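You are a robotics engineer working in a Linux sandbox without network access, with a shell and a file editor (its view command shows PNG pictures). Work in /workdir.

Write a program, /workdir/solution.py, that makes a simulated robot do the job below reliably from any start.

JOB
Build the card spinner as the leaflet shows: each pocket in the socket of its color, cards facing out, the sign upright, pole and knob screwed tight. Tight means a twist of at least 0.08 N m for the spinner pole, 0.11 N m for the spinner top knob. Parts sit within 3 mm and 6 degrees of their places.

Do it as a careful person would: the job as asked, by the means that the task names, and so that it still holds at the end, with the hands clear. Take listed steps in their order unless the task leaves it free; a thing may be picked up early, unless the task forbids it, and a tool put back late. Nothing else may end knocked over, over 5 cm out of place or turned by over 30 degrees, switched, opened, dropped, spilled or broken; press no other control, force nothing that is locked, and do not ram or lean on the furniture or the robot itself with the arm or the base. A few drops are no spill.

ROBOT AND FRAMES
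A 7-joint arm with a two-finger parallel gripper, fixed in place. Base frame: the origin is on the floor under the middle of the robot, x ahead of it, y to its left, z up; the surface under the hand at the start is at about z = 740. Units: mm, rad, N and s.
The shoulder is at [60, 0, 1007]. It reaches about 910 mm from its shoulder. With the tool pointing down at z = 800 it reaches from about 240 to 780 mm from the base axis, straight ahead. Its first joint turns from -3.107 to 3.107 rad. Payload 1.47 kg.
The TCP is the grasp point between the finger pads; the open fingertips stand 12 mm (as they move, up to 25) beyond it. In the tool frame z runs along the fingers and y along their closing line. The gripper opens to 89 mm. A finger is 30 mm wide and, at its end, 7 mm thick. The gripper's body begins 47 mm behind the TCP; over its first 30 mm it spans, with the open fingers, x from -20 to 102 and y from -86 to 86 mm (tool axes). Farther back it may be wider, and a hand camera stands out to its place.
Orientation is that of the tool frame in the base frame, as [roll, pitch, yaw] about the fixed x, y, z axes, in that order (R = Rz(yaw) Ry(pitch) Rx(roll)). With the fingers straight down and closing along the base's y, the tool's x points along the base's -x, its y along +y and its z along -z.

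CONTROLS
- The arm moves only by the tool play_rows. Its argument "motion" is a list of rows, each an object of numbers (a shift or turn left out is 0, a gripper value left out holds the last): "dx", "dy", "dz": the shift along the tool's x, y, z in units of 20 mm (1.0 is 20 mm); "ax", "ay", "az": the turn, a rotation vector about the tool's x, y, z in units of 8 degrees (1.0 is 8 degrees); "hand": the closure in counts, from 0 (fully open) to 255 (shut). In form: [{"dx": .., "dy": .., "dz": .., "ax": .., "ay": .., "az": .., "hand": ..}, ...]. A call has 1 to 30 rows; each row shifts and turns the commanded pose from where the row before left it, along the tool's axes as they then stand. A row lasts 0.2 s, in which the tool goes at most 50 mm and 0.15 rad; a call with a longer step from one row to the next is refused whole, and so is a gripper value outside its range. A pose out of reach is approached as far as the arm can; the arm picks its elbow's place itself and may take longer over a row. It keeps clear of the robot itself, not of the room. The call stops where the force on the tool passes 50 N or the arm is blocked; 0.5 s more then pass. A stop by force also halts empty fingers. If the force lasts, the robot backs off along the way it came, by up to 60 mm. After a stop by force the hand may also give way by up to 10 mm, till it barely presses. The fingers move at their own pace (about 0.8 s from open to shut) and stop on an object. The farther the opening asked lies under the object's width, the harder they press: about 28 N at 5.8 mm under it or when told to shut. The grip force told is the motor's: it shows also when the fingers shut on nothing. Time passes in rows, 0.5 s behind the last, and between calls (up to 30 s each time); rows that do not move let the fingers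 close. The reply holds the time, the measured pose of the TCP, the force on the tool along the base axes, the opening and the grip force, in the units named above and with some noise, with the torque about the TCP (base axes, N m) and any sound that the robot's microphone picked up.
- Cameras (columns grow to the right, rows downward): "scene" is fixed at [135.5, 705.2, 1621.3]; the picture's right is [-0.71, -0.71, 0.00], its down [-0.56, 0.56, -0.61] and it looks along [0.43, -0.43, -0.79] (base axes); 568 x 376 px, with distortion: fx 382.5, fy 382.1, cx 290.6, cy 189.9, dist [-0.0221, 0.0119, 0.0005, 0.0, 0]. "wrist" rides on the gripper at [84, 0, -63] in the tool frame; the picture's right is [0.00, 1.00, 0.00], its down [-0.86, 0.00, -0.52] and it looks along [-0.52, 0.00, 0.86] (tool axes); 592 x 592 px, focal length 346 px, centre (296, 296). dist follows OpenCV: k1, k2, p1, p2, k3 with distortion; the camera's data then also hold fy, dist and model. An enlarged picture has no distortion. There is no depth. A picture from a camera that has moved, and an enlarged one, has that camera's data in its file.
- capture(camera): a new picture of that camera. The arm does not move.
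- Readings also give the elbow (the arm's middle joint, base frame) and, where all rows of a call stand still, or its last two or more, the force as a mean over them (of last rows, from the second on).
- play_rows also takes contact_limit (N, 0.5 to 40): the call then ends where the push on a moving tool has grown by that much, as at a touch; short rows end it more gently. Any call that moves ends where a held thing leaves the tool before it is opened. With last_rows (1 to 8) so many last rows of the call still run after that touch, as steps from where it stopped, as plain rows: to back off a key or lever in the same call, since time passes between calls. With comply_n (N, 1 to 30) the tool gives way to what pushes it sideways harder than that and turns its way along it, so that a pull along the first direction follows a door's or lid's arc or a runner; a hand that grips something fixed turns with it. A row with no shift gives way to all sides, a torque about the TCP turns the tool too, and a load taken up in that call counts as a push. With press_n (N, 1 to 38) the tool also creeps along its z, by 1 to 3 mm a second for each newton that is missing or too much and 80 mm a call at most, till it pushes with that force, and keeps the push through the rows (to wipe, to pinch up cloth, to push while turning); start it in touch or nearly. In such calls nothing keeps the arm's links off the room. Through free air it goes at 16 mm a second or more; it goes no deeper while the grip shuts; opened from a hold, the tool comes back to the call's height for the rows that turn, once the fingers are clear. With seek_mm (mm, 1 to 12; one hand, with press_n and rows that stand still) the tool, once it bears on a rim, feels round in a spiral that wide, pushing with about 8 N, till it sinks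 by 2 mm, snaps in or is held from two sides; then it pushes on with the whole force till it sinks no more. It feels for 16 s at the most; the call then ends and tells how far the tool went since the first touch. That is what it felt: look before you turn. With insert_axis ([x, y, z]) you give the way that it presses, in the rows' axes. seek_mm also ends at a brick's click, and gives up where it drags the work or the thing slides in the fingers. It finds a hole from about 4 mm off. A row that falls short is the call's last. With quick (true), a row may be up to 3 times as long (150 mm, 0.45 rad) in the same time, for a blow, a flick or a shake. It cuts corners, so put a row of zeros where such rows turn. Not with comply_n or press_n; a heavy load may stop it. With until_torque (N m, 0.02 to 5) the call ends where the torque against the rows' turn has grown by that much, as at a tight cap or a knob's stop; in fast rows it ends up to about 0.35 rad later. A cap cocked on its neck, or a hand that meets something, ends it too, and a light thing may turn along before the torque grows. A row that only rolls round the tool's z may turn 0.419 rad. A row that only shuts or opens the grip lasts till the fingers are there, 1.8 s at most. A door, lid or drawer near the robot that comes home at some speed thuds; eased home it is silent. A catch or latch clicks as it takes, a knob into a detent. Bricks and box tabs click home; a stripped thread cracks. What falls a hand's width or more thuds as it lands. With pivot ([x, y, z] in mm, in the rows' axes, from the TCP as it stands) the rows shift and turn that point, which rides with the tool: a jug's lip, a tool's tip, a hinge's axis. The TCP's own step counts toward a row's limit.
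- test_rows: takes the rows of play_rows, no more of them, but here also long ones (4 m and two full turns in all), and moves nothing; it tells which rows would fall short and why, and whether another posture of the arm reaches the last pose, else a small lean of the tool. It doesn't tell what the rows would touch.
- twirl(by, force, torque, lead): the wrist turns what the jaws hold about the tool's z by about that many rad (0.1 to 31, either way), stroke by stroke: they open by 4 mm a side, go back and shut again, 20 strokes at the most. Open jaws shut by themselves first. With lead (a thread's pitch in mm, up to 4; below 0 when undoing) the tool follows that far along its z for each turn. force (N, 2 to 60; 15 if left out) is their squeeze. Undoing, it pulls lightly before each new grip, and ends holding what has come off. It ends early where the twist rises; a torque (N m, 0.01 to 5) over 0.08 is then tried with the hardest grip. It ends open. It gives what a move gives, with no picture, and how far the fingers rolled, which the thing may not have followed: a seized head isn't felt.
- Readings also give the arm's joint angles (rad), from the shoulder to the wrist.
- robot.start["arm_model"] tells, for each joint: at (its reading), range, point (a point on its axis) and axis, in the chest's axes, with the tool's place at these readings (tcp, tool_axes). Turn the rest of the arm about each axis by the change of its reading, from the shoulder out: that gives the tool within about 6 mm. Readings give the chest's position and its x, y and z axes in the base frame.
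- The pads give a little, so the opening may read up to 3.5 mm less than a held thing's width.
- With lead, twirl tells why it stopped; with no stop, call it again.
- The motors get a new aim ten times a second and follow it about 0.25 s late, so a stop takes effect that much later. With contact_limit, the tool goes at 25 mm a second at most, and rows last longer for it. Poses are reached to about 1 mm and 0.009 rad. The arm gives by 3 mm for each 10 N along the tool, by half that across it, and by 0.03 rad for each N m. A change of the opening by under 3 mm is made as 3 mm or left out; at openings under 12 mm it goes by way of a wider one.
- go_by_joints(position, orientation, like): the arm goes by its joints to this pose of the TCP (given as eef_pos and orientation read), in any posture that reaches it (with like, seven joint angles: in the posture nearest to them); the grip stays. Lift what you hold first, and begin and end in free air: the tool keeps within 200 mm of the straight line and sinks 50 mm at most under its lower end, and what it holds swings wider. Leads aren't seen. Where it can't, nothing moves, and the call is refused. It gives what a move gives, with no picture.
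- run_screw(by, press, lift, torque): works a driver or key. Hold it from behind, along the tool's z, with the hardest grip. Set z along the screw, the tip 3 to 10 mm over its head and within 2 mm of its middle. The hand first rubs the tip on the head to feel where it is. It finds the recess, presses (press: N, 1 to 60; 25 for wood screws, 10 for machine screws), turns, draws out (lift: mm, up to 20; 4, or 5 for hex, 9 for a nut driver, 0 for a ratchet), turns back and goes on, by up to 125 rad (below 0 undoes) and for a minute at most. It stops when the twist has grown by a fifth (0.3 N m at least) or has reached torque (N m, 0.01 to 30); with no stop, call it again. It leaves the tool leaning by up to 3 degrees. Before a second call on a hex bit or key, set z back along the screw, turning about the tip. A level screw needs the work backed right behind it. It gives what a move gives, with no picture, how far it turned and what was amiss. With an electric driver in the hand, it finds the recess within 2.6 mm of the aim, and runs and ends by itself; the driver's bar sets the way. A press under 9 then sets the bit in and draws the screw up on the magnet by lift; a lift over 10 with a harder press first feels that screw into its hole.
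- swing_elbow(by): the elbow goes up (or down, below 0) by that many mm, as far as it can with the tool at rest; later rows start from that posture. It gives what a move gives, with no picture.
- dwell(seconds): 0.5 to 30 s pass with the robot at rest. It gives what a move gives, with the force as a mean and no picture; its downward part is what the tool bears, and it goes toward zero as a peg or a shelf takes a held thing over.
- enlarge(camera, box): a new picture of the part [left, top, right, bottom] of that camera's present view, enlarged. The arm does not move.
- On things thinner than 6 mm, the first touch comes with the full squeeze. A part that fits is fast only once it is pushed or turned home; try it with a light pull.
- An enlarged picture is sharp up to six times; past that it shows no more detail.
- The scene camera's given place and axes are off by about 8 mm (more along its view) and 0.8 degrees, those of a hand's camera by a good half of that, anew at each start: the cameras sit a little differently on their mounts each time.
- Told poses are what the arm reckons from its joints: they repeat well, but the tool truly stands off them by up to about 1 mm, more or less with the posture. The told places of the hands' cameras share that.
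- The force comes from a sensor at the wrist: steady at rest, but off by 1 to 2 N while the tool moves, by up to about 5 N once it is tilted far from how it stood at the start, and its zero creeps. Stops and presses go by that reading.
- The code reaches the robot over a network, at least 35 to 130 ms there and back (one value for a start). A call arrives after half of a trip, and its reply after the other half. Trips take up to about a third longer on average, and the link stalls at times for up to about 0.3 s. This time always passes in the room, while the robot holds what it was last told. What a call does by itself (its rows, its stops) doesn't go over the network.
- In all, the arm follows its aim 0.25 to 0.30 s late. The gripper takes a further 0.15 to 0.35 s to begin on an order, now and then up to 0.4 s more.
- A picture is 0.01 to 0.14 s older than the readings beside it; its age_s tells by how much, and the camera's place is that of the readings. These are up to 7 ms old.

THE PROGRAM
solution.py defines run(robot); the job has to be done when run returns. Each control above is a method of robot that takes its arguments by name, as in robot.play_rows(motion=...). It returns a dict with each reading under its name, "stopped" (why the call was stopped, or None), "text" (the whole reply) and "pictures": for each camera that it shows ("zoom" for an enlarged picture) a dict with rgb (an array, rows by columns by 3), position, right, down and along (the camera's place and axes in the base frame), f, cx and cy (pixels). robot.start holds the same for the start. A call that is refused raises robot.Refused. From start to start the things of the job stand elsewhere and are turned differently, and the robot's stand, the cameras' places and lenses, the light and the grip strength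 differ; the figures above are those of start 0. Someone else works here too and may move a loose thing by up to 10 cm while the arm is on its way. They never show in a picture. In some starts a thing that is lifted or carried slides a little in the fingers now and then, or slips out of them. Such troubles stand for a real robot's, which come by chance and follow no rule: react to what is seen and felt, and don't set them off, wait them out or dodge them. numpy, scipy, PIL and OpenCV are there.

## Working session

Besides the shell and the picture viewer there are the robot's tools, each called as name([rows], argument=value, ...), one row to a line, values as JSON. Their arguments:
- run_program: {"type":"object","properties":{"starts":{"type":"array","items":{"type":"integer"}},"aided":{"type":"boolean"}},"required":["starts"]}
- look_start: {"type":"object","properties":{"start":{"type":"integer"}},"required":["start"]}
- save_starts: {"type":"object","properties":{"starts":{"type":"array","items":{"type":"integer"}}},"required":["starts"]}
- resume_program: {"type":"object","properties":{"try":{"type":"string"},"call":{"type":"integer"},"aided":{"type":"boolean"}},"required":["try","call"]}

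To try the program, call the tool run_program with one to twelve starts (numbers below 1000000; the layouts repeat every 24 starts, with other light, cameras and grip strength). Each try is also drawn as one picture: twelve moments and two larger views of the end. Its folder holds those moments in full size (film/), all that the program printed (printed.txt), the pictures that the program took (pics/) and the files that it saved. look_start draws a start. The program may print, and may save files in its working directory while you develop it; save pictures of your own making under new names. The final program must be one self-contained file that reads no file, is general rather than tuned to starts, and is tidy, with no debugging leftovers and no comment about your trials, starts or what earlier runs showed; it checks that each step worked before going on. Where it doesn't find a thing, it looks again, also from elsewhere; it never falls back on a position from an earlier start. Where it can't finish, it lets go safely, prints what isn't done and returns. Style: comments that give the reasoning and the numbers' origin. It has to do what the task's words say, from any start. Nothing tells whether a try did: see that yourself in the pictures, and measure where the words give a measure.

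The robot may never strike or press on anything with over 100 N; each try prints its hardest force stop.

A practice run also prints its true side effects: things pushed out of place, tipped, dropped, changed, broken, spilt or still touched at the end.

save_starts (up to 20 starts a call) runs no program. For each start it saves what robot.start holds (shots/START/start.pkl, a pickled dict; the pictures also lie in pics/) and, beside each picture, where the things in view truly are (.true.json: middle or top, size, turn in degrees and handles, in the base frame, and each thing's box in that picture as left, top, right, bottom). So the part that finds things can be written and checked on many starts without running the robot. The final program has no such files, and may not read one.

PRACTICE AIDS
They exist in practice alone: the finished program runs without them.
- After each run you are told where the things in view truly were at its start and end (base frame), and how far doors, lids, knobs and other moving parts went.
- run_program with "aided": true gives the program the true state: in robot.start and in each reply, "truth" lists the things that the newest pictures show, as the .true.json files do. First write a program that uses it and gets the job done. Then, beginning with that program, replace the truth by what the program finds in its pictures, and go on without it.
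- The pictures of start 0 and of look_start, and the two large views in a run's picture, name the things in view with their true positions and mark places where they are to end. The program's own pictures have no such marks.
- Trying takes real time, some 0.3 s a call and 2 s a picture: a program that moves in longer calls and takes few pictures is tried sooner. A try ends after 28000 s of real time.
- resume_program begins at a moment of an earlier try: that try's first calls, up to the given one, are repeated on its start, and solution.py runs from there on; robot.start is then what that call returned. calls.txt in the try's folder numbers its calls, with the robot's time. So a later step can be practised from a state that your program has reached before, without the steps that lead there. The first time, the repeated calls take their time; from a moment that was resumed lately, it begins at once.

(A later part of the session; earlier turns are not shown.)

```bash
cd /workdir && cat src/a_head.py src/b_arm.py src/g_plan.py
```

```text
"""Builds the card spinner in the leaflet's order: foot, bearing ring, turntable, brass collar,
pole (screwed), four card pockets, sign plate, sign drum, top knob (screwed).

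Units are mm, rad and N. A pose is a pair (position, rotation matrix) in the base frame.
"""
import collections
import dataclasses
import functools
import itertools

import cv2
import numpy as np
from scipy import ndimage
from scipy.optimize import least_squares
from scipy.spatial import ConvexHull
from scipy.spatial.transform import Rotation

UP = np.array([0.0, 0.0, 1.0])


class Setback(Exception):
    """A step went wrong in a way that a new look and a new attempt may mend."""


# ---------------------------------------------------------------- geometry

def unit(v):
    return v / (np.linalg.norm(v, axis=-1, keepdims=True) + 1e-12)


def wrap(angle):
    return (angle + np.pi) % (2 * np.pi) - np.pi


def turn(vector):
    """The rotation matrix of a rotation vector."""
    return cv2.Rodrigues(np.asarray(vector, float))[0]


def turn_of(matrix):
    return Rotation.from_matrix(matrix).as_rotvec()


def about_z(angle):
    return turn([0, 0, angle])


def heading(v):
    return np.arctan2(v[1], v[0])


def angle_between(a, b):
    return np.arccos(np.clip(unit(a) @ unit(b), -1, 1))


def swing(a, b):
    """The least rotation that takes direction a to direction b."""
    axis = np.cross(a, b)
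    if np.linalg.norm(axis) < 1e-9:
        axis = np.cross(a, [0.6, 0.8, 0.0])
    return turn(unit(axis) * angle_between(a, b))


def orbit(p, R, centre, angle):
    """Poses, about 0.1 rad apart, on the way round the upright axis through the centre."""
    turns = [about_z(a) for a in np.linspace(0, angle, int(abs(angle) / 0.1) + 2)[1:]]
    return [(centre + turned @ (p - centre), turned @ R) for turned in turns]


def hand_axes(yaw, lean=0.0):
    """Tool axes with a level closing line and the camera on the side of heading yaw.

    With lean 0 the fingers point straight down; a lean above 0 swings them toward yaw.
    """
    return about_z(yaw) @ np.diag([1.0, -1.0, -1.0]) @ turn([0, lean, 0])


# ---------------------------------------------------------------- the arm

# Link sizes, from robot.start["arm_model"]. A kink is the angle between a link's roll axis and the
# line from joint to joint. The TCP is 247 along and 76 across the tool from the wrist's centre.
SHOULDER_AHEAD, UPPER_ARM, FOREARM = 60.0, 297.7, 351.2
UPPER_ARM_KINK, FOREARM_KINK = 0.177, 0.2225
TOOL_ALONG, TOOL_ACROSS = 247.0, 76.0
LONGEST_STRETCH = UPPER_ARM + FOREARM - 5
LINK_RADIUS = 60.0
FULL_OPENING = 89.0


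def finger_reach(opening):
    """How far the fingertips stand beyond the TCP: they swing on 55 mm links (felt on the mat)."""
    return 25.3 - 55 + np.sqrt(55 ** 2 - ((opening - 19) / 2) ** 2)


def counts(opening):
    return float(np.clip(255 * (1 - opening / FULL_OPENING), 0, 255))


class Arm:
    """Absolute moves: short ones by rows, long ones by the joints, which keeps the elbow up."""

    def __init__(self, robot):
        self.robot, self.model = robot, robot.start["arm_model"]
        self.chest = np.array(robot.start["chest position"])
        self.shoulder = self.chest + [SHOULDER_AHEAD, 0, 0]
        self.read(robot.start)
        self.forget_aim()

    def read(self, reply):
        self.reply = reply
        self.p = np.array(reply["eef_pos"], float)
        self.R = Rotation.from_euler("xyz", reply["orientation"]).as_matrix()
        self.joints = np.array(reply["joint angles"])
        self.force = np.array(reply["contact_force"], float)
        self.opening = reply["opening"]
        return reply

    def forget_aim(self):
        """Rows add to the robot's commanded pose, which a stop sets to about the measured one."""
        self.aim_p, self.aim_R = self.p.copy(), self.R.copy()

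    def pose_at(self, joints):
        p, R = np.array(self.model["tcp"]), np.array(self.model["tool_axes"]).T
        for k in reversed(range(7)):
            turned = turn(unit(np.array(self.model["axis"][k])) * (joints[k] - self.model["at"][k]))
            p, R = self.model["point"][k] + turned @ (p - self.model["point"][k]), turned @ R
        return self.chest + p, R

    def posture(self, p, R):
        """With the elbow straight up: the seven joint angles, the wrist's centre and the elbow."""
        z = R[:, 2]
        base = p - TOOL_ALONG * z - self.shoulder
        across = unit(base * [1, 1, 0] - z * (base[:2] @ z[:2]))
        for _ in range(8):
            wrist = base - TOOL_ACROSS * across
            stretch = np.sqrt(wrist @ wrist)
            span = min(max(stretch, 100), UPPER_ARM + FOREARM - 0.01)
            out, rise = unit(wrist * [1, 1, 0]), np.arcsin(wrist[2] / stretch)
            at_wrist = np.arccos((span ** 2 + FOREARM ** 2 - UPPER_ARM ** 2) / (2 * span * FOREARM))
            slope = rise - at_wrist - FOREARM_KINK
            forearm = out * np.cos(slope) + UP * np.sin(slope)
            across = unit(forearm - z * (forearm @ z))
        upper = rise + np.arcsin(min(np.sin(at_wrist) * FOREARM / UPPER_ARM, 1))
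        side, bend = np.cross(UP, out), unit(np.cross(forearm, z))
        lift = np.pi / 2 - upper - UPPER_ARM_KINK
        joints = np.array([heading(out), lift, 0.0, np.pi / 2 - slope - lift,
                           np.arctan2(np.cross(side, bend) @ forearm, side @ bend), angle_between(forearm, z),
                           np.arctan2(np.cross(across, R[:, 0]) @ z, across @ R[:, 0])])
        return joints, self.shoulder + wrist, self.shoulder + UPPER_ARM * (out * np.cos(upper) + UP * np.sin(upper))

    def stretch(self, p, R):
        return np.linalg.norm(self.posture(p, R)[1] - self.shoulder)

    def strain(self, p, R):
        """A cost that grows toward full stretch, a straight wrist and the last joint's stops (3.05)."""
        q, wrist, _ = self.posture(p, R)
        stretch = np.linalg.norm(wrist - self.shoulder)
        if not (230 < stretch < LONGEST_STRETCH and 0.25 < q[5] < 2.6 and abs(q[4]) < 1.7):
            return np.inf
        return ((max(stretch - 615, 0) / 25) ** 2 + 0.3 * q[4] ** 2 + 2 * max(0.5 - q[5], 0)
                + 0.08 * q[6] ** 2 + 3 * max(abs(q[6]) - 2.7, 0))

    def outward(self, p):
        return heading(p - self.shoulder)

    def within_reach(self, p, R):
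        """The position, drawn in toward the shoulder as far as it has to be."""
        for _ in range(6):
            excess = self.stretch(p, R) - LONGEST_STRETCH
            if excess <= 0:
                break
            p = p - (excess + 1) * unit((p - self.shoulder) * [1, 1, 0])
        return p

    def line(self, start, end, step=35.0):
        """Poses on the straight way between two poses, eased in and out."""
        shift, twist = end[0] - start[0], turn_of(end[1] @ start[1].T)
        steps = max(np.linalg.norm(shift) / step, np.linalg.norm(twist) / 0.1)
        t = np.linspace(0, 1, int(steps) + 2)[1:]
        t = t - 0.2 * np.sin(2 * np.pi * t) / (2 * np.pi)
        return [(start[0] + k * shift, turn(k * twist) @ start[1]) for k in t]

    def arc(self, *poses):
        """Joint angles, 0.06 rad apart, on the joints' straight way through the poses."""
        stops = [self.posture(*pose)[0] for pose in poses]
        roll = self.joints[6]
        for k, joints in enumerate(stops):
            # A small swing of the elbow gives the last joint 0.2 more than its range, and saves it a full turn.
            nearest = roll + wrap(joints[6] - roll)
            roll = joints[6] = nearest if abs(nearest) < 3.25 or k == 0 else joints[6]
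        return np.concatenate([np.linspace(a, b, int(abs(b - a).max() / 0.06) + 2) for a, b in zip(stops, stops[1:])])

    def play(self, poses, opening=None, **options):
        """Runs through the poses. Returns why it stopped, or None."""
        steps, (last_p, last_R) = [], (self.aim_p, self.aim_R)
        for p, R in poses:
            shift, twist = p - last_p, turn_of(R @ last_R.T)
            n = int(max(np.linalg.norm(shift) / 48, np.linalg.norm(twist) / 0.14)) + 1
            steps += [(last_p + shift * k / n, turn(twist * k / n) @ last_R) for k in range(1, n + 1)]
            last_p, last_R = p, R
        for first in range(0, len(steps), 30):
            rows = []
            for p, R in steps[first:first + 30]:
                shift = self.aim_R.T @ (p - self.aim_p) / 20
                twist = turn_of(self.aim_R.T @ R) / np.radians(8)
                rows.append(dict(zip(("dx", "dy", "dz", "ax", "ay", "az"), map(float, (*shift, *twist)))))
                if opening is not None:
                    rows[-1]["hand"] = counts(opening)
                self.aim_p, self.aim_R = p, R
            reply = self.read(self.robot.play_rows(motion=rows, **options))
            if reply["stopped"] or "press_n" in options or "out of reach" in reply["text"]:
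                self.forget_aim()
                return reply["stopped"] or ("out of reach" if "out of reach" in reply["text"] else None)
        return None

    def do(self, control, **arguments):
        """Calls a control that moves the arm by itself."""
        reply = self.read(getattr(self.robot, control)(**arguments))
        self.forget_aim()
        return reply

    def sweep(self, p, R):
        """Follows arc() in stages that are too short to stray from it. Returns why it stopped, or None."""
        way = self.arc((self.p, self.R), (p, R))
        stages = int(max(abs(way[-1] - way[0]).max() / 1.8, np.linalg.norm(p - self.p) / 350)) + 1
        for joints in np.linspace(way[0], way[-1], stages + 1)[1:]:
            pose = (p, R) if (joints == way[-1]).all() else self.pose_at(joints)
            try:
                stopped = self.do("go_by_joints", position=pose[0].tolist(), like=np.clip(joints, -3, 3).tolist(),
                                  orientation=Rotation.from_matrix(pose[1]).as_euler("xyz").tolist())["stopped"]
            except self.robot.Refused:
                stopped = self.move(*pose)
            if stopped:
                return stopped
            self.aim_p, self.aim_R = pose
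        return None

    def move(self, p, R=None, step=35.0, **options):
        end = np.array(p, float), self.aim_R if R is None else R
        return self.play(self.line((self.aim_p, self.aim_R), end, step), **options)

    def rest(self, rows=1, **options):
        return self.play([(self.aim_p, self.aim_R)] * rows, **options)

    def set_fingers(self, opening):
        self.rest(opening=opening)

    def settle(self, p, R, within=0.35, tries=3):
        """Nudges the aim till the measured pose is on the spot: the joints have some 0.7 mm of play."""
        for _ in range(tries):
            miss, twist = p - self.p, turn_of(R @ self.R.T)
            if np.linalg.norm(miss[:2]) < within and abs(miss[2]) < 0.8 and np.linalg.norm(twist) < 0.006:
                break
            self.move(self.aim_p + miss, turn(0.7 * twist) @ self.aim_R)



# ---------------------------------------------------------------- choosing grasps and ways

YAWS = np.radians(np.arange(0, 360, 15))
LEANS = np.radians(np.arange(-180, 180, 5))
FIRST_TURN = -0.6  # clockwise; enough for a thread to catch
PUSH = 50.0        # frees a part from its neighbour by more than a finger and its knuckle
HOVER = 50.0       # the camera's axis meets the tool's about this far beyond the fingertips


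def tool_for(in_hand, goal):
    """The tool's pose that brings a thing, held as in_hand, to the goal."""
    R = goal.R @ in_hand.R.T
    return goal.p - R @ in_hand.p, R


def held_as(part, thing, p, R):
    """The thing's pose in the tool's frame. A round one is counted as turned with y on the closing line."""
    held = thing.seen_from(p, R)
    if part.is_round:
        held.R = held.R @ about_z(heading(-held.R[1]) - np.pi / 2)
    return held


def wide_of(part, margin):
    """An opening that leaves the margin on each side; it stays under full, where the fingers are slow."""
    return min(part.width + 2 * margin, 85)


class Planner:
    """Weighs grasps and places by the arm's strain and by the room around the hand."""

    def __init__(self, arm, bench):
        self.arm, self.bench = arm, bench

    def room(self, p, R, opening, things, load=None):
        """The least distance of hand, forearm and load from the things and the walls."""
        hand = hand_at(p, R, opening)
        bodies = hand + ([load] if load else [])
        _, wrist, elbow = self.arm.posture(p, R)
        links = np.concatenate([np.linspace(wrist, end, 7) for end in (p - TOOL_ALONG * R[:, 2], elbow)])
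        gaps = [self.bench.to_walls(body.to_world(body.shape.corners)) for body in bodies]
        gaps += [min(body.heights[0] for body in hand[1:]) - self.bench.mat.p[2] - 4]
        for thing in things:
            gaps += [body.gap(thing) for body in bodies]
            gaps += [thing.shape.distance(thing.to_local(links)).min() - LINK_RADIUS]
        return min(gaps)

    def tightness(self, p, R, opening, things):
        """The cost of going straight down to a pose and back."""
        room = min(self.room(p + rise * UP, R, opening, things) for rise in (0, 30))
        walled = self.room(p + 60 * UP, R, opening, []) < 22
        return np.inf if room < 2.5 or walled else 0.15 * max(15 - room, 0)

    def turning(self, R):
        """A small cost on turning the hand, so that a new look doesn't change a plan without need."""
        return 0.1 * np.linalg.norm(turn_of(R @ self.arm.R.T))

    def pad_place(self, part, thing, R):
        """(cost, TCP) at which the pads cover most of the span and the hand stays off the ground and the top."""
        tip, (low, high) = finger_reach(part.width), part.span
        line = thing.to_world(np.linspace([0, part.bearing_y, low], [0, part.bearing_y, high], 15))
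        offsets = np.stack(np.meshgrid(np.arange(-24, 25, 2.0), [0], tip + np.arange(-30, 20, 0.5)), -1).reshape(-1, 3)
        places = line.mean(0) - offsets @ R.T
        x, _, z = np.moveaxis((line - places[:, None]) @ R, -1, 0)
        # A pad is 30 wide and 37 long; its outer 3 mm can't be counted on.
        inside = np.minimum(15 - abs(x), np.minimum(tip - z, z - tip + 37))
        covered = np.clip(inside / 3 + 0.3, 0, 1).mean(1) * (high - low)
        wide = wide_of(part, 8) / 2 + 7
        tips = places[:, None] + block((-15, 15), (-wide, wide), [tip]) @ R.T
        allowed = ((tips[..., 2] >= self.bench.ground(tips) + 1.5) & (thing.to_local(tips)[..., 2] >= part.lowest)).all(1)
        crest = thing.to_world(np.linspace(high * UP, part.shape.corners[:, 2].max() * UP, 5))
        allowed &= PALM.distance(((crest - places[:, None]) @ R).reshape(-1, 3)).reshape(-1, 5).min(1) > 5
        costs = (2 * (1 - np.minimum(covered / min(high - low, 28), 1)) + 0.004 * abs(offsets[:, 0])
                 + 0.001 * (tip - offsets[:, 2]) + np.where(allowed & (covered > 3), 0, np.inf))
        return costs.min(), places[costs.argmin()]

    def grasps(self, part):
        """(cost, pose) of the grasps that the arm reaches, the cheapest first."""
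        thing, found = self.bench.loose[part], []
        if part.socket is not None:
            yaws = (-np.pi / 2, np.pi / 2)
        elif part is FOOT:
            # It is drawn toward the robot, and a pad's face does that better than its friction.
            yaws = heading(thing.to_local(self.arm.shoulder)) + np.radians([-105, -90, -75, 75, 90, 105])
        elif abs(thing.R[2, 2]) > 0.9:
            yaws = YAWS + heading(thing.to_local(self.arm.shoulder))
        else:
            yaws = heading(thing.R[2]) + np.array([0, np.pi])
        for yaw, lean in itertools.product(yaws, LEANS):
            R = thing.R @ hand_axes(yaw, lean)
            # Beyond these leans the camera or the wrist would meet the table.
            if R[2, 2] > -0.4 or R[2, 0] < -0.5 or abs(R[2, 1]) > 0.3:
                continue
            if self.arm.strain(thing.middle - 20 * R[:, 2], R) == np.inf:
                continue
            cost, p = self.pad_place(part, thing, R)
            cost += max(self.arm.strain(p + rise * UP, R) for rise in (0, HOVER))
            found.append((cost + angle_between(R[:, 2], -UP) + self.turning(R), p, R))
        return sorted((f for f in found if f[0] < np.inf), key=lambda f: f[0])

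    def seats(self, part):
        """(cost, thing, how far it slides down) for each way to put the part on the spinner."""
        seat, slide = self.bench.seat_of(part), part.entry - part.seat
        if part.socket is not None:
            return [(0, seat, slide)]
        out = self.arm.outward(seat.p)
        # With the sockets on the diagonals, no pocket calls for the last joint's stop or the longest reach.
        return [(0.6 * (1 + np.cos(4 * yaw)) * (part is TURNTABLE), Thing(part.shape, seat.p, about_z(out + yaw)), slide)
                for yaw in YAWS]

    def free_spots(self, part, near, room):
        """(cost, place) on the mat, within easy reach and away from other things, the cheapest first."""
        spots = self.bench.mat.to_world(block(np.arange(-150, 151, 20), np.arange(-340, 341, 20), [0]))
        free = np.min([t.shape.distance(t.to_local(spots + 5 * UP)) for t in self.bench.things(part)], 0)
        reach = np.linalg.norm((spots - self.arm.shoulder)[:, :2], axis=1)
        costs = (0.03 * np.maximum(room - free, 0) + 0.01 * np.maximum(abs(reach - 480) - 70, 0)
                 + 0.002 * np.linalg.norm(spots - near, axis=1) + np.where(free > part.shape.radius + 15, 0, np.inf))
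        chosen = []
        for k in np.argsort(costs):
            if costs[k] < np.inf and all(np.linalg.norm(spots[k] - spot) > 70 for _, spot in chosen):
                chosen.append((costs[k], spots[k]))
        return chosen[:10]

    def parkings(self, part, near, stances):
        """Like seats(), for the ways to put the part on the mat in one of the stances."""
        found, things = [], self.bench.things(part)
        spots = self.free_spots(part, near, part.shape.radius + 110)
        for stance in stances:
            model = Thing(part.shape, self.bench.mat.p, stance)
            model = model.moved((model.p[2] - model.heights[0]) * UP)
            # To be stood up later, a lying part has to be taken with the hand leaning back over its top end.
            R = hand_axes(heading(model.R[:, 2]), -0.45)
            offset = self.pad_place(part, model, R)[1] - model.middle
            for (cost, spot), yaw in itertools.product(spots, YAWS[::2]):
                turned = about_z(self.arm.outward(spot) + yaw)
                goal = model.moved((spot - model.middle) * [1, 1, 0], turned)
                if goal.tilt > 0.5:
                    regrasp = goal.middle + turned @ offset, turned @ R
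                    cost += self.arm.strain(*regrasp)
                    if cost < np.inf and self.room(*regrasp, wide_of(part, 8), things) < 5:
                        continue
                if cost < np.inf:
                    found.append((cost, goal, 0))
        return found

    def let_downs(self, part, in_hand, near):
        """Like parkings(), but with the hand upright, however the part then comes to lie."""
        found = []
        for (cost, spot), yaw in itertools.product(self.free_spots(part, near, part.shape.radius + 60), YAWS[::2]):
            goal = in_hand.carried_to(spot, hand_axes(yaw))
            found.append((cost, self.bench.set_down(goal.moved(spot - goal.middle)), 0))
        return found

    def place(self, part, in_hand, goals, reserve=0.0):
        """(cost, goal) that best suits the way the part is held; the goal is None if none does.

        reserve: of the hand's lean, kept while planning, since a hold never turns out quite as planned.
        """
        tries = []
        for cost, goal, slide in goals:
            p, R = tool_for(in_hand, goal)
            if R[2, 2] < -0.1 - reserve and R[2, 0] > -0.9 + reserve:
                poses = [(p, R), (p + (slide + 10) * UP, R)]
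                if slide and part.thread:
                    poses.append(orbit(p, R, goal.p, FIRST_TURN)[-1])
                cost += max(self.arm.strain(*pose) for pose in poses)
                tries.append((cost + 0.5 * angle_between(R[:, 2], -UP) + self.turning(R), p, R, goal))
        best, things = (np.inf, None), self.bench.things(part)
        for cost, p, R, goal in sorted(tries, key=lambda t: t[0])[:60]:
            if cost >= best[0]:
                break
            cost += self.tightness(p, R, wide_of(part, 6), things)
            if cost < best[0]:
                best = cost, goal
        return best

    def transfer(self, part, goals, true_to_axis=False):
        """The tool's pose for the best grasp that also serves one of the goals, or None.

        true_to_axis: the part is to be screwed, so its axis has to be the tool's.
        """
        thing, things, opening = self.bench.loose[part], self.bench.things(part), wide_of(part, 8)
        best, places, least = (np.inf, None), {}, 0.0
        for cost, p, R in self.grasps(part):
            if cost + least >= best[0]:
                break
            in_hand = held_as(part, thing, p, R)
            if true_to_axis and in_hand.R[2, 2] > -0.999:
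                continue
            alike = (*in_hand.p.round(), *in_hand.R.round(2).ravel())
            if alike not in places:
                fits = min(body.gap(thing) for body in hand_at(p, R, opening)) > 1.5
                places[alike] = self.place(part, in_hand, goals, 0.17)[0] if fits else np.inf
                # Other grasps will hardly find a much better place than the best so far.
                least = min(places.values()) - 0.4 if min(places.values()) < np.inf else 0.0
            if cost + places[alike] < best[0]:
                cost += places[alike] + self.tightness(p, R, opening, things)
                best = min(best, (cost, (p, R)), key=lambda b: b[0])
        return best[1]

    def push(self, part):
        """(TCP, tool axes, shift) for the shut fingers to push the part into the open, or None."""
        bench, tries = self.bench, []
        thing, things = bench.loose[part], bench.things(part)
        points, (bottom, top) = thing.to_world(thing.shape.probes) - thing.middle, thing.heights
        # A pocket on its narrow side is pushed high up on a face, so that it lies down.
        topple = part.socket is not None and abs(thing.R[2, 0]) > 0.7
        height = finger_reach(0) + (top - 15 if topple else max(bottom, bench.mat.p[2]) + 3)
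        for yaw in heading(thing.R[:, 1]) + np.array([0, np.pi]) if topple else YAWS:
            way, side, _ = about_z(yaw).T
            gaps = [min(thing.moved(k * PUSH * way).gap(t) for t in things) for k in (0, 0.3, 0.6, 1)]
            on_mat = (abs(bench.mat.to_local(thing.middle + PUSH * way)[:2]) < [190, 380]).all()
            if not on_mat or min(gaps) < min(gaps[0], 3) - 1:
                continue
            # Pushed near an end, a long part swings round, which frees it too.
            for aside, quarter in itertools.product(np.array([0, -0.35, 0.35]) * np.ptp(points @ side), range(4)):
                R, (ahead, abreast) = hand_axes(yaw + quarter * np.pi / 2), (7, 15) if quarter % 2 else (15, 7)
                rear = (points @ way)[abs(points @ side - aside) < abreast + 3].min(initial=0)
                p = np.array([*(thing.middle + (rear - ahead - 5) * way + aside * side)[:2], height])
                cost = self.arm.strain(p, R) + self.turning(R) + 0.02 * abs(aside) - 0.05 * min(gaps[-1], 60)
                tries.append((cost, p, R, PUSH * way))
        for cost, p, R, shift in sorted(tries, key=lambda t: t[0]):
            if cost < np.inf and all(self.tightness(p + k * shift, R, 0, things) < np.inf for k in (0, 0.5, 1)):
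                return p, R, shift
        return None

    def route(self, p, R, load=None, part=None):
        """The poses to rise to and to sweep through, as low as is safe, or None. load is in the tool's frame."""
        arm, things = self.arm, self.bench.things(part)
        start, S = arm.aim_p, arm.aim_R
        far = np.linalg.norm((p - start)[:2]) > 40
        # Over longer ways all stays above the loose parts, which may have been moved unseen: an empty
        # hand above the pole (137), a load only above the pockets (84), since it could fall.
        floor = self.bench.mat.p[2] + (0 if not far else 100 if load else 150)

        def is_free(pose, margin):
            carried = [load.carried_to(*pose)] if load else []
            return (min(body.heights[0] for body in hand_at(*pose, arm.opening) + carried) >= floor
                    and self.room(*pose, arm.opening, things, *carried) >= margin)

        # Where the hand would swing into a wall, it turns over the middle of the mat instead.
        for margin, detour in itertools.product((20 if far else 10, 8), (False, True)):
            for height in np.arange(min(start[2], p[2]), max(start[2], p[2], 1100) + 16, 15):
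                middle = np.array([*self.bench.mat.to_world(-60 * X)[:2], height])
                stops = [(start, S), *([(middle, S), (middle, R)] if detour else []), (p, R)]
                stops = [(arm.within_reach(np.array([*at[:2], max(at[2], height)]), axes), axes) for at, axes in stops]
                if all(is_free(arm.pose_at(joints), margin) for joints in arm.arc(*stops)):
                    return stops
        return None
```

```bash
cd /workdir && cat src/c_solids.py; cat dev/tail.py
```

```text
# ---------------------------------------------------------------- solids

def lathe(*profile):
    """Corners of a turned piece, from (radius, height) pairs."""
    sides = 48 if max(radius for radius, _ in profile) > 30 else 24
    angles = np.arange(sides) * 2 * np.pi / sides
    rim = np.stack([np.cos(angles), np.sin(angles), 0 * angles], 1) * (1 + (np.pi / sides) ** 2 / 3)
    return np.concatenate([radius * rim + z * UP for radius, z in profile])


def disc(radius, bottom, top):
    return lathe((radius, bottom), (radius, top))


def block(xs, ys, zs):
    return np.array(list(itertools.product(xs, ys, zs)), float)


def frame(xs, ys, zs):
    """The four corners of a flat block, in their order round it."""
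    return block(xs, ys, zs)[[0, 1, 3, 2]]


def strokes(starts, ends, step):
    """Points along line segments: (segment's index, point, direction, length that it stands for)."""
    lengths = np.linalg.norm(ends - starts, axis=1)
    numbers = np.ceil(lengths / step).astype(int)
    index = np.repeat(np.arange(len(starts)), numbers)
    t = np.concatenate([(np.arange(n) + 0.5) / n for n in numbers])
    along = (ends - starts)[index]
    return index, starts[index] + t[:, None] * along, unit(along), (lengths / numbers)[index]


class Shape:
    """A union of convex pieces, with points along its edges and on its skin.

    pieces: (corners, colour). patches: (outline, outward normal, colour) of flat, convex marks
    such as holes and labels. A colour of None is one that can't be relied on.
    """

    def __init__(self, pieces, patches=(), step=3.0):
        self.pieces, self.patches, self.planes, edges, skin = pieces, patches, [], [], []
        chance = np.random.default_rng(0)
        for corners, colour in pieces:
            hull = ConvexHull(corners)
            normals, triangles = hull.equations[:, :3], hull.points[hull.simplices]
            self.planes.append(np.unique(hull.equations.round(4), axis=0))
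            face, k = np.nonzero((hull.neighbors > np.arange(len(normals))[:, None])
                                 & (np.einsum("fc,fkc->fk", normals, normals[hull.neighbors]) < 0.9999))
            index, *line = strokes(triangles[face, k - 1], triangles[face, k - 2], step)
            edges.append((*line, normals[face][index], normals[hull.neighbors[face, k]][index]))
            areas = np.linalg.norm(np.cross(*(triangles[:, 1:] - triangles[:, :1]).swapaxes(0, 1)), axis=1)
            face = chance.choice(len(areas), int(hull.area / step ** 2) + 8, p=areas / areas.sum())
            points = np.einsum("fk,fkc->fc", chance.dirichlet([1, 1, 1], len(face)), triangles[face])
            skin.append((points, normals[face], np.full(len(face), colour, object)))
        points, normals, colours = map(np.concatenate, zip(*skin))
        for outline, normal, colour in patches:
            sides = np.roll(outline, -1, 0) - outline
            index, *line = strokes(outline, outline + sides, step)
            edges.append((*line, *np.tile(np.array(normal, float), (2, len(index), 1))))
            hand = np.cross(sides, points[:, None] - outline) @ normal
            colours[((hand > 0).all(1) | (hand < 0).all(1)) & (abs((points - outline[0]) @ normal) < 1)] = colour
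        outer = chance.permutation(np.flatnonzero(self.distance(points + 0.5 * normals) > 0))
        self.skin, self.skin_normals, self.skin_colours = points[outer], normals[outer], colours[outer]
        self.edge, self.edge_along, self.edge_length, self.left, self.right = map(np.concatenate, zip(*edges))
        bend = (self.left * self.right).sum(1)
        self.drawn = (bend < 0.6) | (bend > 0.99999)
        self.corners = np.concatenate([corners for corners, _ in pieces])
        self.probes = np.concatenate([self.corners, chance.permutation(self.edge)[:250]])
        self.middle = (self.corners.min(0) + self.corners.max(0)) / 2
        self.radius = np.linalg.norm(self.corners - self.middle, axis=1).max()

    def distance(self, points):
        """A lower bound on each point's distance from the shape; below 0 inside it."""
        return np.min([(points @ planes[:, :3].T + planes[:, 3]).max(1) for planes in self.planes], 0)

    def hides(self, points, eye):
        """Which points have a piece between them and the eye (0.4 mm of skin doesn't count)."""
        rays = unit(eye - points)
        to_middle = self.middle - points
        passing = to_middle - rays * np.maximum((to_middle * rays).sum(1), 0)[:, None]
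        hidden = np.zeros(len(points), bool)
        index = np.flatnonzero(np.linalg.norm(passing, axis=1) < self.radius)
        for planes in self.planes if len(index) else ():
            near = points[index] @ planes[:, :3].T + planes[:, 3] + 0.4
            far = planes[:, :3] @ eye + planes[:, 3] + 0.4
            crossing = near / (near - far + 1e-9)
            enters = np.where(near > 0, np.where(far > 0, 2, crossing), 0).max(1)
            leaves = np.where((near <= 0) & (far > 0), crossing, 1).min(1)
            hidden[index] |= enters < leaves
        return hidden


class Thing:
    """A shape at a pose."""

    def __init__(self, shape, p, R=np.eye(3)):
        self.shape, self.p, self.R = shape, np.array(p, float), R

    def to_world(self, points):
        return self.p + points @ self.R.T

    def to_local(self, points):
        return (points - self.p) @ self.R

    @property
    def middle(self):
        return self.to_world(self.shape.middle)

    @property
    def tilt(self):
        return angle_between(self.R[:, 2], UP)

    @property
    def heights(self):
        z = self.to_world(self.shape.corners)[:, 2]
        return z.min(), z.max()

    def moved(self, shift=0.0, rotation=np.eye(3)):
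        """The same shape, turned about its middle and shifted."""
        return Thing(self.shape, self.middle + shift + rotation @ (self.p - self.middle), rotation @ self.R)

    def seen_from(self, p, R):
        """Its pose in the frame (p, R)."""
        return Thing(self.shape, (self.p - p) @ R, R.T @ self.R)

    def carried_to(self, p, R):
        """The inverse of seen_from."""
        return Thing(self.shape, p + R @ self.p, R @ self.R)

    def gap(self, other):
        """A lower bound on the distance between two things."""
        apart = np.linalg.norm(self.middle - other.middle) - self.shape.radius - other.shape.radius
        if apart > 30:
            return apart
        return min(a.shape.distance(a.to_local(b.to_world(b.shape.probes))).min()
                   for a, b in ((self, other), (other, self)))


# The gripper in the tool frame: the maker's figures, and the fingers as the camera shows them.
CAMERA, CAMERA_TILT = np.array([84.0, 0.0, -63.0]), 0.54
PALM = Shape([(block((-22, 22), (-40, 40), (-77, -47)), None)], step=10.0)
WRIST = Shape([(block((-38, 38), (-48, 48), (-150, -77)), None), (disc(50, -300, -150), None),
               (np.r_[block((62, 108), (-22, 22), (-95, -42)), block([38], (-12, 12), (-140, -100))], None)],
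              step=12.0)


@functools.lru_cache(None)
def fingers_shape(opening):
    tip, y, pieces = finger_reach(opening), opening / 2, []
    for side in (-1, 1):
        pieces += [block((-15, 15), (side * y, side * (y + 7)), (tip, tip - 19)),
                   block((-15, 15), (side * y, side * (y + 13)), (tip - 19, tip - 62)),
                   np.r_[block((-17, 17), (side * (y + 5), side * (y + 22)), [tip - 48]),
                         block((-17, 17), (side * 10, side * (y + 42)), (-60, -80))]]
    return Shape([(corners, None) for corners in pieces], step=6.0)


def hand_at(p, R, opening):
    """Fingers, palm and wrist; the last holds the camera and so hides nothing from it."""
    return [Thing(shape, p, R) for shape in (fingers_shape(round(opening)), PALM, WRIST)]


# ---------------------------------------------------------------- the kit

# Each part's origin is the middle of its underside, with z up as it sits in the spinner.
# The sizes were measured in close views against the mat's grid.
SOCKET_RADIUS = 54.5
SOCKET_HEADINGS = {"yellow": 0.0, "green": np.pi / 2, "blue": np.pi, "red": -np.pi / 2}


def washer(radius, bore, height, colour):
    return Shape([(disc(radius, 0, height), colour)],
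                 [(lathe((bore, 0)), -UP, None), (lathe((bore, height)), UP, None)], step=radius / 9)


def turntable_shape():
    pieces = [(lathe((80, 0), (83.7, 3.5), (83.7, 4.7)), "wood"), (disc(13, 4.5, 19), "wood")]
    for colour, angle in SOCKET_HEADINGS.items():
        socket = block((SOCKET_RADIUS - 12.9, SOCKET_RADIUS + 12.9), (-37.3, 37.3), (4.5, 16))
        pieces.append((socket @ about_z(angle).T, colour))
    return Shape(pieces, [(lathe((6.5, 19)), UP, None)], step=4.0)


def pole_shape(colour):
    return Shape([(disc(8, 0, 72), colour), (disc(5, 71, 115), colour), (disc(3.7, 114, 125), colour)], step=2.0)


def pocket_shape(colour):
    """The cards face -y. They stand in a tray with a low front wall and sloping side walls."""
    pieces = [(block((-34, 34), (-10, 10), (0, 30)), colour),
              (block((-34, 34), (6.5, 10), (29, 83.5)), colour),
              (block((-31.3, 31.3), (-2.7, 6.5), (29, 82)), "pale")]
    for xs in ((-34, -31.3), (31.3, 34)):
        pieces.append((np.r_[block(xs, (-10, 10), [29]), block(xs, (-3.4, 10), [83.5])], colour))
    return Shape(pieces, [(frame((-28, 28), [-10], (14, 27.4)), [0, -1, 0], "pale")])


# The ways in which a part comes to rest on a level surface. A pocket's face slopes by 0.12 rad.
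# The knob may lie on the band of its head, on that and its neck's rim, or on its dome.
UPRIGHT, ON_SIDE, UPSIDE_DOWN = (turn([0, tilt, 0]) for tilt in (0, np.pi / 2, np.pi))
POCKET_STANCES = (UPRIGHT, turn([-np.pi / 2, 0, 0]), turn([np.pi / 2 + 0.12, 0, 0]), ON_SIDE, ON_SIDE.T)
KNOB_STANCES = tuple(turn([0, tilt, 0]) for tilt in np.radians([90, 0, 73, 135, 180]))


@dataclasses.dataclass(eq=False)
class Part:
    """Heights are above the part's own underside; those in the spinner, above the foot's."""
    name: str
    shape: Shape
    colour: str                # gives it away in a picture
    width: float = 0.0         # between the pads
    span: tuple = (0, 0)       # heights at which the pads may bear
    bearing_y: float = 0.0     # and where along the part's y
    lowest: float = 1.5        # of a fingertip, to keep it off the seat
    seat: float = 0.0          # its height in the spinner
    entry: float = 68.0        # top of the stud, pole or socket that it goes onto or into
    stances: tuple = (UPRIGHT, ON_SIDE)
    leanings: tuple = (turn([0, 0.33, 0]),)  # first guesses for when it is propped on an edge
    is_round: bool = True
    two_way: bool = False      # the same with either face up
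    thread: float = 0.0        # how far it has to be screwed down from its first touch
    twist: float = 0.0         # N m to screw it to
    socket: float = None       # heading of its socket on the turntable

    @property
    def lying(self):
        """The stances to lay it down in."""
        return [ON_SIDE, ON_SIDE.T] if self.is_round else self.stances[1:3]

    @property
    def mate(self):
        """The part whose stud, top or socket it goes onto or into."""
        return TURNTABLE if self.socket is not None else POLE if self.seat > POLE.seat else FOOT

    @property
    def seated(self):
        """Its pose in the frame of the spinner."""
        if self.socket is None:
            return Thing(self.shape, self.seat * UP)
        return Thing(self.shape, about_z(self.socket) @ [SOCKET_RADIUS, 0, self.seat],
                     about_z(self.socket + np.pi / 2))


MAT = Shape([(block((-210, 210), (-400, 400), (-9, 0)), None)], step=12.0)
HOLDER = Part("peg holder", Shape([(block((-35, 35), (-35, 35), (0, 11)), "wood"), (disc(3.5, 10, 21), "wood")]),
              "wood", stances=(UPRIGHT,), is_round=False)
PEG_SEAT = 12.0
FOOT = Part("foot", Shape([(lathe((75, 0), (75, 8), (20, 16)), "black"), (disc(20, 15.8, 18), "black"),
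                           (disc(6, 17, 57), "black"), (disc(3.7, 56, 68), None)], step=4.0),
            "black", width=12, span=(20, 56), lowest=25, stances=(UPRIGHT,))
RING = Part("bearing ring", washer(19.7, 6.5, 10, "orange"), "orange", width=40, span=(0, 10), seat=18, two_way=True)
TURNTABLE = Part("turntable", turntable_shape(), "wood", width=26, span=(5, 19), lowest=6.5, seat=28,
                 stances=(UPRIGHT,), is_round=False)
COLLAR = Part("brass collar", washer(11.1, 6.5, 9.9, "brass"), "brass", width=23, span=(0, 10), seat=47,
              two_way=True)
# The job asks for 0.08 and 0.11 N m; over twice that covers the noise of the wrist's sensor.
POLE = Part("pole", pole_shape(None), "odd", width=16, span=(40, 72), lowest=20, seat=57, thread=3.75, twist=0.2,
            leanings=(turn([0, 1.3, 0]), turn([0, np.pi - 1.3, 0])))
POLE_ON_MAT = pole_shape("odd")
POCKETS = [Part(colour + " pocket", pocket_shape(colour), colour, width=68, span=(30, 83), bearing_y=2,
                lowest=48, seat=33, entry=44, stances=POCKET_STANCES, is_round=False, socket=angle)
           for colour, angle in SOCKET_HEADINGS.items()]
PLATE = Part("sign plate", washer(28, 5.5, 9, "brown"), "brown", width=56, span=(0, 9), seat=129, entry=182,
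             two_way=True)
DRUM = Part("sign drum", washer(24, 5.5, 34, "pink"), "pink", width=48, span=(0, 34), lowest=8, seat=138, entry=182,
            stances=(UPRIGHT, ON_SIDE, UPSIDE_DOWN))
KNOB = Part("top knob", Shape([(disc(9, 0, 12), "pale"),
                               (lathe((9, 11.5), (14, 16), (14, 26), (10, 32.5), (4, 35)), "pale")],
                              [(lathe((4, 0)), -UP, None)], step=1.5),
            "odd", width=28, span=(16, 26), lowest=8, seat=172.5, entry=182, stances=KNOB_STANCES,
            thread=7.5, twist=0.25)
STEPS = [FOOT, RING, TURNTABLE, COLLAR, POLE, *POCKETS, PLATE, DRUM, KNOB]


@functools.lru_cache(None)
def assembly(*parts):
    """One shape made of the parts on their seats."""
    things = [part.seated for part in parts]
    return Shape([(t.to_world(corners), colour) for t in things for corners, colour in t.shape.pieces],
                 [(t.to_world(outline), t.R @ normal, colour)
                  for t in things for outline, normal, colour in t.shape.patches], step=4.0)


# ================= development logger
import pickle, time as _time, traceback, os, sys
np.set_printoptions(precision=2, suppress=True, linewidth=200)
LOG = []; TRUTH = {}; SNAP = []; _B = []
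_NAMES = {FOOT: 'spinner foot', RING: 'bearing ring', TURNTABLE: 'spinner turntable', COLLAR: 'brass collar', POLE: 'spinner pole', PLATE: 'sign plate', DRUM: 'sign drum', KNOB: 'spinner top knob', HOLDER: 'pole peg holder', **{p: p.colour + ' card pocket' for p in POCKETS}}
def _pose(t): return None if t is None else (t.p.copy(), t.R.copy())
def _state():
    if not _B: return None
    b = _B[0]; n = b.bench
    return dict(mount=b.mount, tint=b.tint, part=b.part and b.part.name, in_hand=_pose(b.in_hand), mat=_pose(n.mat), loose={p.name: _pose(t) for p, t in n.loose.items()}, built=[p.name for p in n.built], spinner=_pose(n.spinner), missing=[p.name for p in n.missing])
class _Proxy:
    def __init__(s, r):
        s._r = r; s.start = dict(r.start); s.Refused = r.Refused; s._keep('start', {}, r.start, True)
    def _keep(s, name, kw, reply, full=False):
        e = dict(reply)
        if e.get('pictures'):
            e['state'] = _state()
            if not full: e['pictures'] = {c: {k: v for k, v in p.items() if k != 'rgb'} for c, p in e['pictures'].items()}
        t = e.get('truth', []); t = t['things'] if isinstance(t, dict) else t
        for x in t:
            o = TRUTH.get(x['name'])
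            if o and np.linalg.norm(np.subtract(o['centre'], x['centre'])) > 6 and not (_B and _B[0].part and _NAMES[_B[0].part] == x['name']):
                print('      TRUTH moved', x['name'], o['centre'], '->', x['centre'], 'yaw', x['yaw'], 'tilt', x['tilt'])
            TRUTH[x['name']] = dict(x, call=len(LOG))
        if 'eef_pos' in e and name != 'start':
            extra = [l[:170] for l in e['text'].split('\n') if l.split(':')[0] not in ('time', 'eef_pos', 'orientation', 'contact_force', 'wrist_torque', 'opening', 'finger_force', 'joint angles', 'elbow', 'chest position', 'chest axes', "joints allow a turn about the tool's z of", 'mean force') and 'the force on the tool changed' not in l and 'so far' not in l]
            if extra: print('      #%d' % len(LOG), name, e['eef_pos'], 'F', e['contact_force'], 'o', e['opening'], extra)
        LOG.append((name, kw, e))
    def __getattr__(s, name):
        f = getattr(s._r, name)
        def call(**kw):
            try:
                reply = f(**kw)
            except s.Refused as e:
                print('   REFUSED', name, e); raise
            s._keep(name, kw, reply); return reply
        return call
def _err(part, t):
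    x = TRUTH.get(_NAMES[part])
    if x is None or t is None: return ''
    dz = _B[0].bench.mat.p[2] - 749 if _B else 0
    return 'err %s tilt %.0f/%d%s' % ((t.middle - x['centre'] - dz * UP).round(1), np.degrees(t.tilt), x['tilt'], '' if part.is_round else ' yaw %.1f/%d' % (np.degrees(heading(t.R[:, 0])), x['yaw']))
def _hook(cls, name, after, before=None):
    f = getattr(cls, name)
    def g(self, *a, **k):
        pre = before(self, *a, **k) if before else None
        r = f(self, *a, **k)
        try: after(self, r, pre, *a, **k)
        except Exception: traceback.print_exc(file=sys.stdout)
        return r
    setattr(cls, name, g)
def _t(): return '#%d t%.0f' % (len(LOG) - 1, _B[0].arm.reply['time'])
def _nop(*a, **k): pass
_hook(Builder, '__init__', lambda s, *a: _B.append(s))
_hook(Builder, 'install', _nop, lambda s, p: print('==', p.name, _t(), 'cpu %.0f' % _time.process_time()))
_hook(Builder, 'get_bearings', lambda s, *a: print('mat', s.bench.mat.p, 'true', TRUTH.get('grey project mat', {}).get('centre'), 'mount', s.mount * [1, 1, 1, 57, 57, 57]))
_hook(Builder, 'find', lambda s, r, pre, p: print('  find', p.name, r, _t()))
_hook(Bench, 'search', lambda s, r, pre, p, v, *a: print('  search', p.name, len(v), 'views', ['%.2f' % x[0] for x in r[:3]], _err(p, r[0][1]) if r else '', _t()))
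_hook(Bench, 'refine', lambda s, r, pre, p, v: print('  refine', p.name, r, '%.2f' % likeness(s.loose[p], v, s.things(p)), _err(p, s.loose[p]), _t()))
_hook(Bench, 'follow_spinner', lambda s, r, pre, v, *a: print('  spinner', r, '%.2f' % likeness(s.spinner, v, list(s.loose.values())), 'moved', (s.spinner.p - pre.p).round(1)[:2], 'err', (s.spinner.p - TRUTH.get('spinner foot', dict(centre=[0, 0, 0]))['centre']).round(1)[:2], 'yaw %.1f/%s' % (np.degrees(heading(s.spinner.R[:, 0])), TRUTH.get('spinner turntable', {}).get('yaw')), _t()), lambda s, *a: s.spinner)
_hook(Builder, 'take', lambda s, r, pre, p: print('  took', p.name, 'o', s.arm.opening, 'held', s.in_hand.p, _err(p, s.load), 'lean %.0f' % np.degrees(np.arcsin(s.arm.R[2, 0])), 'q', s.arm.joints, _t()))
def _after_hold(s, v, pre):
    h = v.hand; v.hand = h[:2]
    print('  hold %.2f (was %.2f)' % (likeness(s.load, [v], []), likeness(pre.carried_to(s.arm.p, s.arm.R), [v], [])), 'shift', (s.arm.R @ (s.in_hand.middle - pre.middle)).round(1), 'turn %.1f' % np.degrees(np.linalg.norm(turn_of(s.in_hand.R @ pre.R.T))), _err(s.part, s.load), _t()); v.hand = h
_hook(Builder, 'check_hold', _after_hold, lambda s: s.in_hand)
_hook(Builder, 'lower', lambda s, r, pre, by, *a, **k: print('  lower left %.1f' % (s.above_seat() if s.part and s.bench.spinner and np.linalg.norm((s.load.p - s.bench.spinner.p)[:2]) < 60 else s.arm.p[2] - pre[2] + by), 'drift', (s.arm.p - pre)[:2].round(1), 'F', s.arm.force, 'touch' if s.arm.reply['stopped'] else '', _t()), lambda s, *a, **k: s.arm.p)
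def _aim(s, r, pre, p, v):
    b = _B[0]; x = TRUTH.get(_NAMES[p]); f = TRUTH.get(_NAMES[POLE if p.mate is POLE else TURNTABLE if TURNTABLE in s.built else FOOT])
    print('  aim', (s.spinner.p - pre.p).round(1)[:2], 'rel err', ((s.spinner.p - b.load.middle) - np.subtract(f['centre'], x['centre']))[:2].round(1) if x and f else '')
_hook(Bench, 'take_aim', _aim, lambda s, *a: s.spinner)
_hook(Builder, 'is_caught', lambda s, r, pre: print('  caught', r, 'left %.1f' % s.above_seat(), [(e['eef_pos'][2], e['contact_force'][2]) for n, k, e in LOG[-2:] if 'eef_pos' in e], _t()))
_hook(Builder, 'screw', lambda s, r, pre, p: print('  screw', r, _err(p, s.bench.loose[p]), _t()))
_hook(Builder, 'confirm', lambda s, r, pre, p: print('  confirmed', p.name, _err(p, s.bench.seat_of(p)), _t()))
_hook(Builder, 'put_down', lambda s, r, pre, g: print('  put down', r, _t()))
_run = run
def run(robot):
    t = _time.time(); c = _time.process_time(); real = sys.stdout; sys.stdout = open('out.txt', 'w', buffering=1)
    try: _run(_Proxy(robot))
    except Exception: traceback.print_exc(file=sys.stdout)
    finally:
        sys.stdout.close(); sys.stdout = real
        pickle.dump(LOG, open('log.pkl', 'wb'))
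        lines = open('out.txt').read().strip().split('\n')
        for l in [l for l in lines[:-1] if (l[:1].isalpha() and not l.startswith(('mat ', 'search'))) or 'leant' in l][:8] + lines[-1:]: print(l[:120])
        print('calls', len(LOG), 'real %.0f cpu %.0f' % (_time.time() - t, _time.process_time() - c))
def _seated(s, r, pre, p, v):
    seen = fit(s.seat_of(p), v, s.things(p), RESTING / 3)
    print('  seated', r, '%.2f' % likeness(seen, v, s.things(p)), 'len %.0f' % edge_support(seen, v, s.things(p))[1], 'off', seen.middle - s.seat_of(p).middle)
_hook(Bench, 'is_seated', _seated)
```

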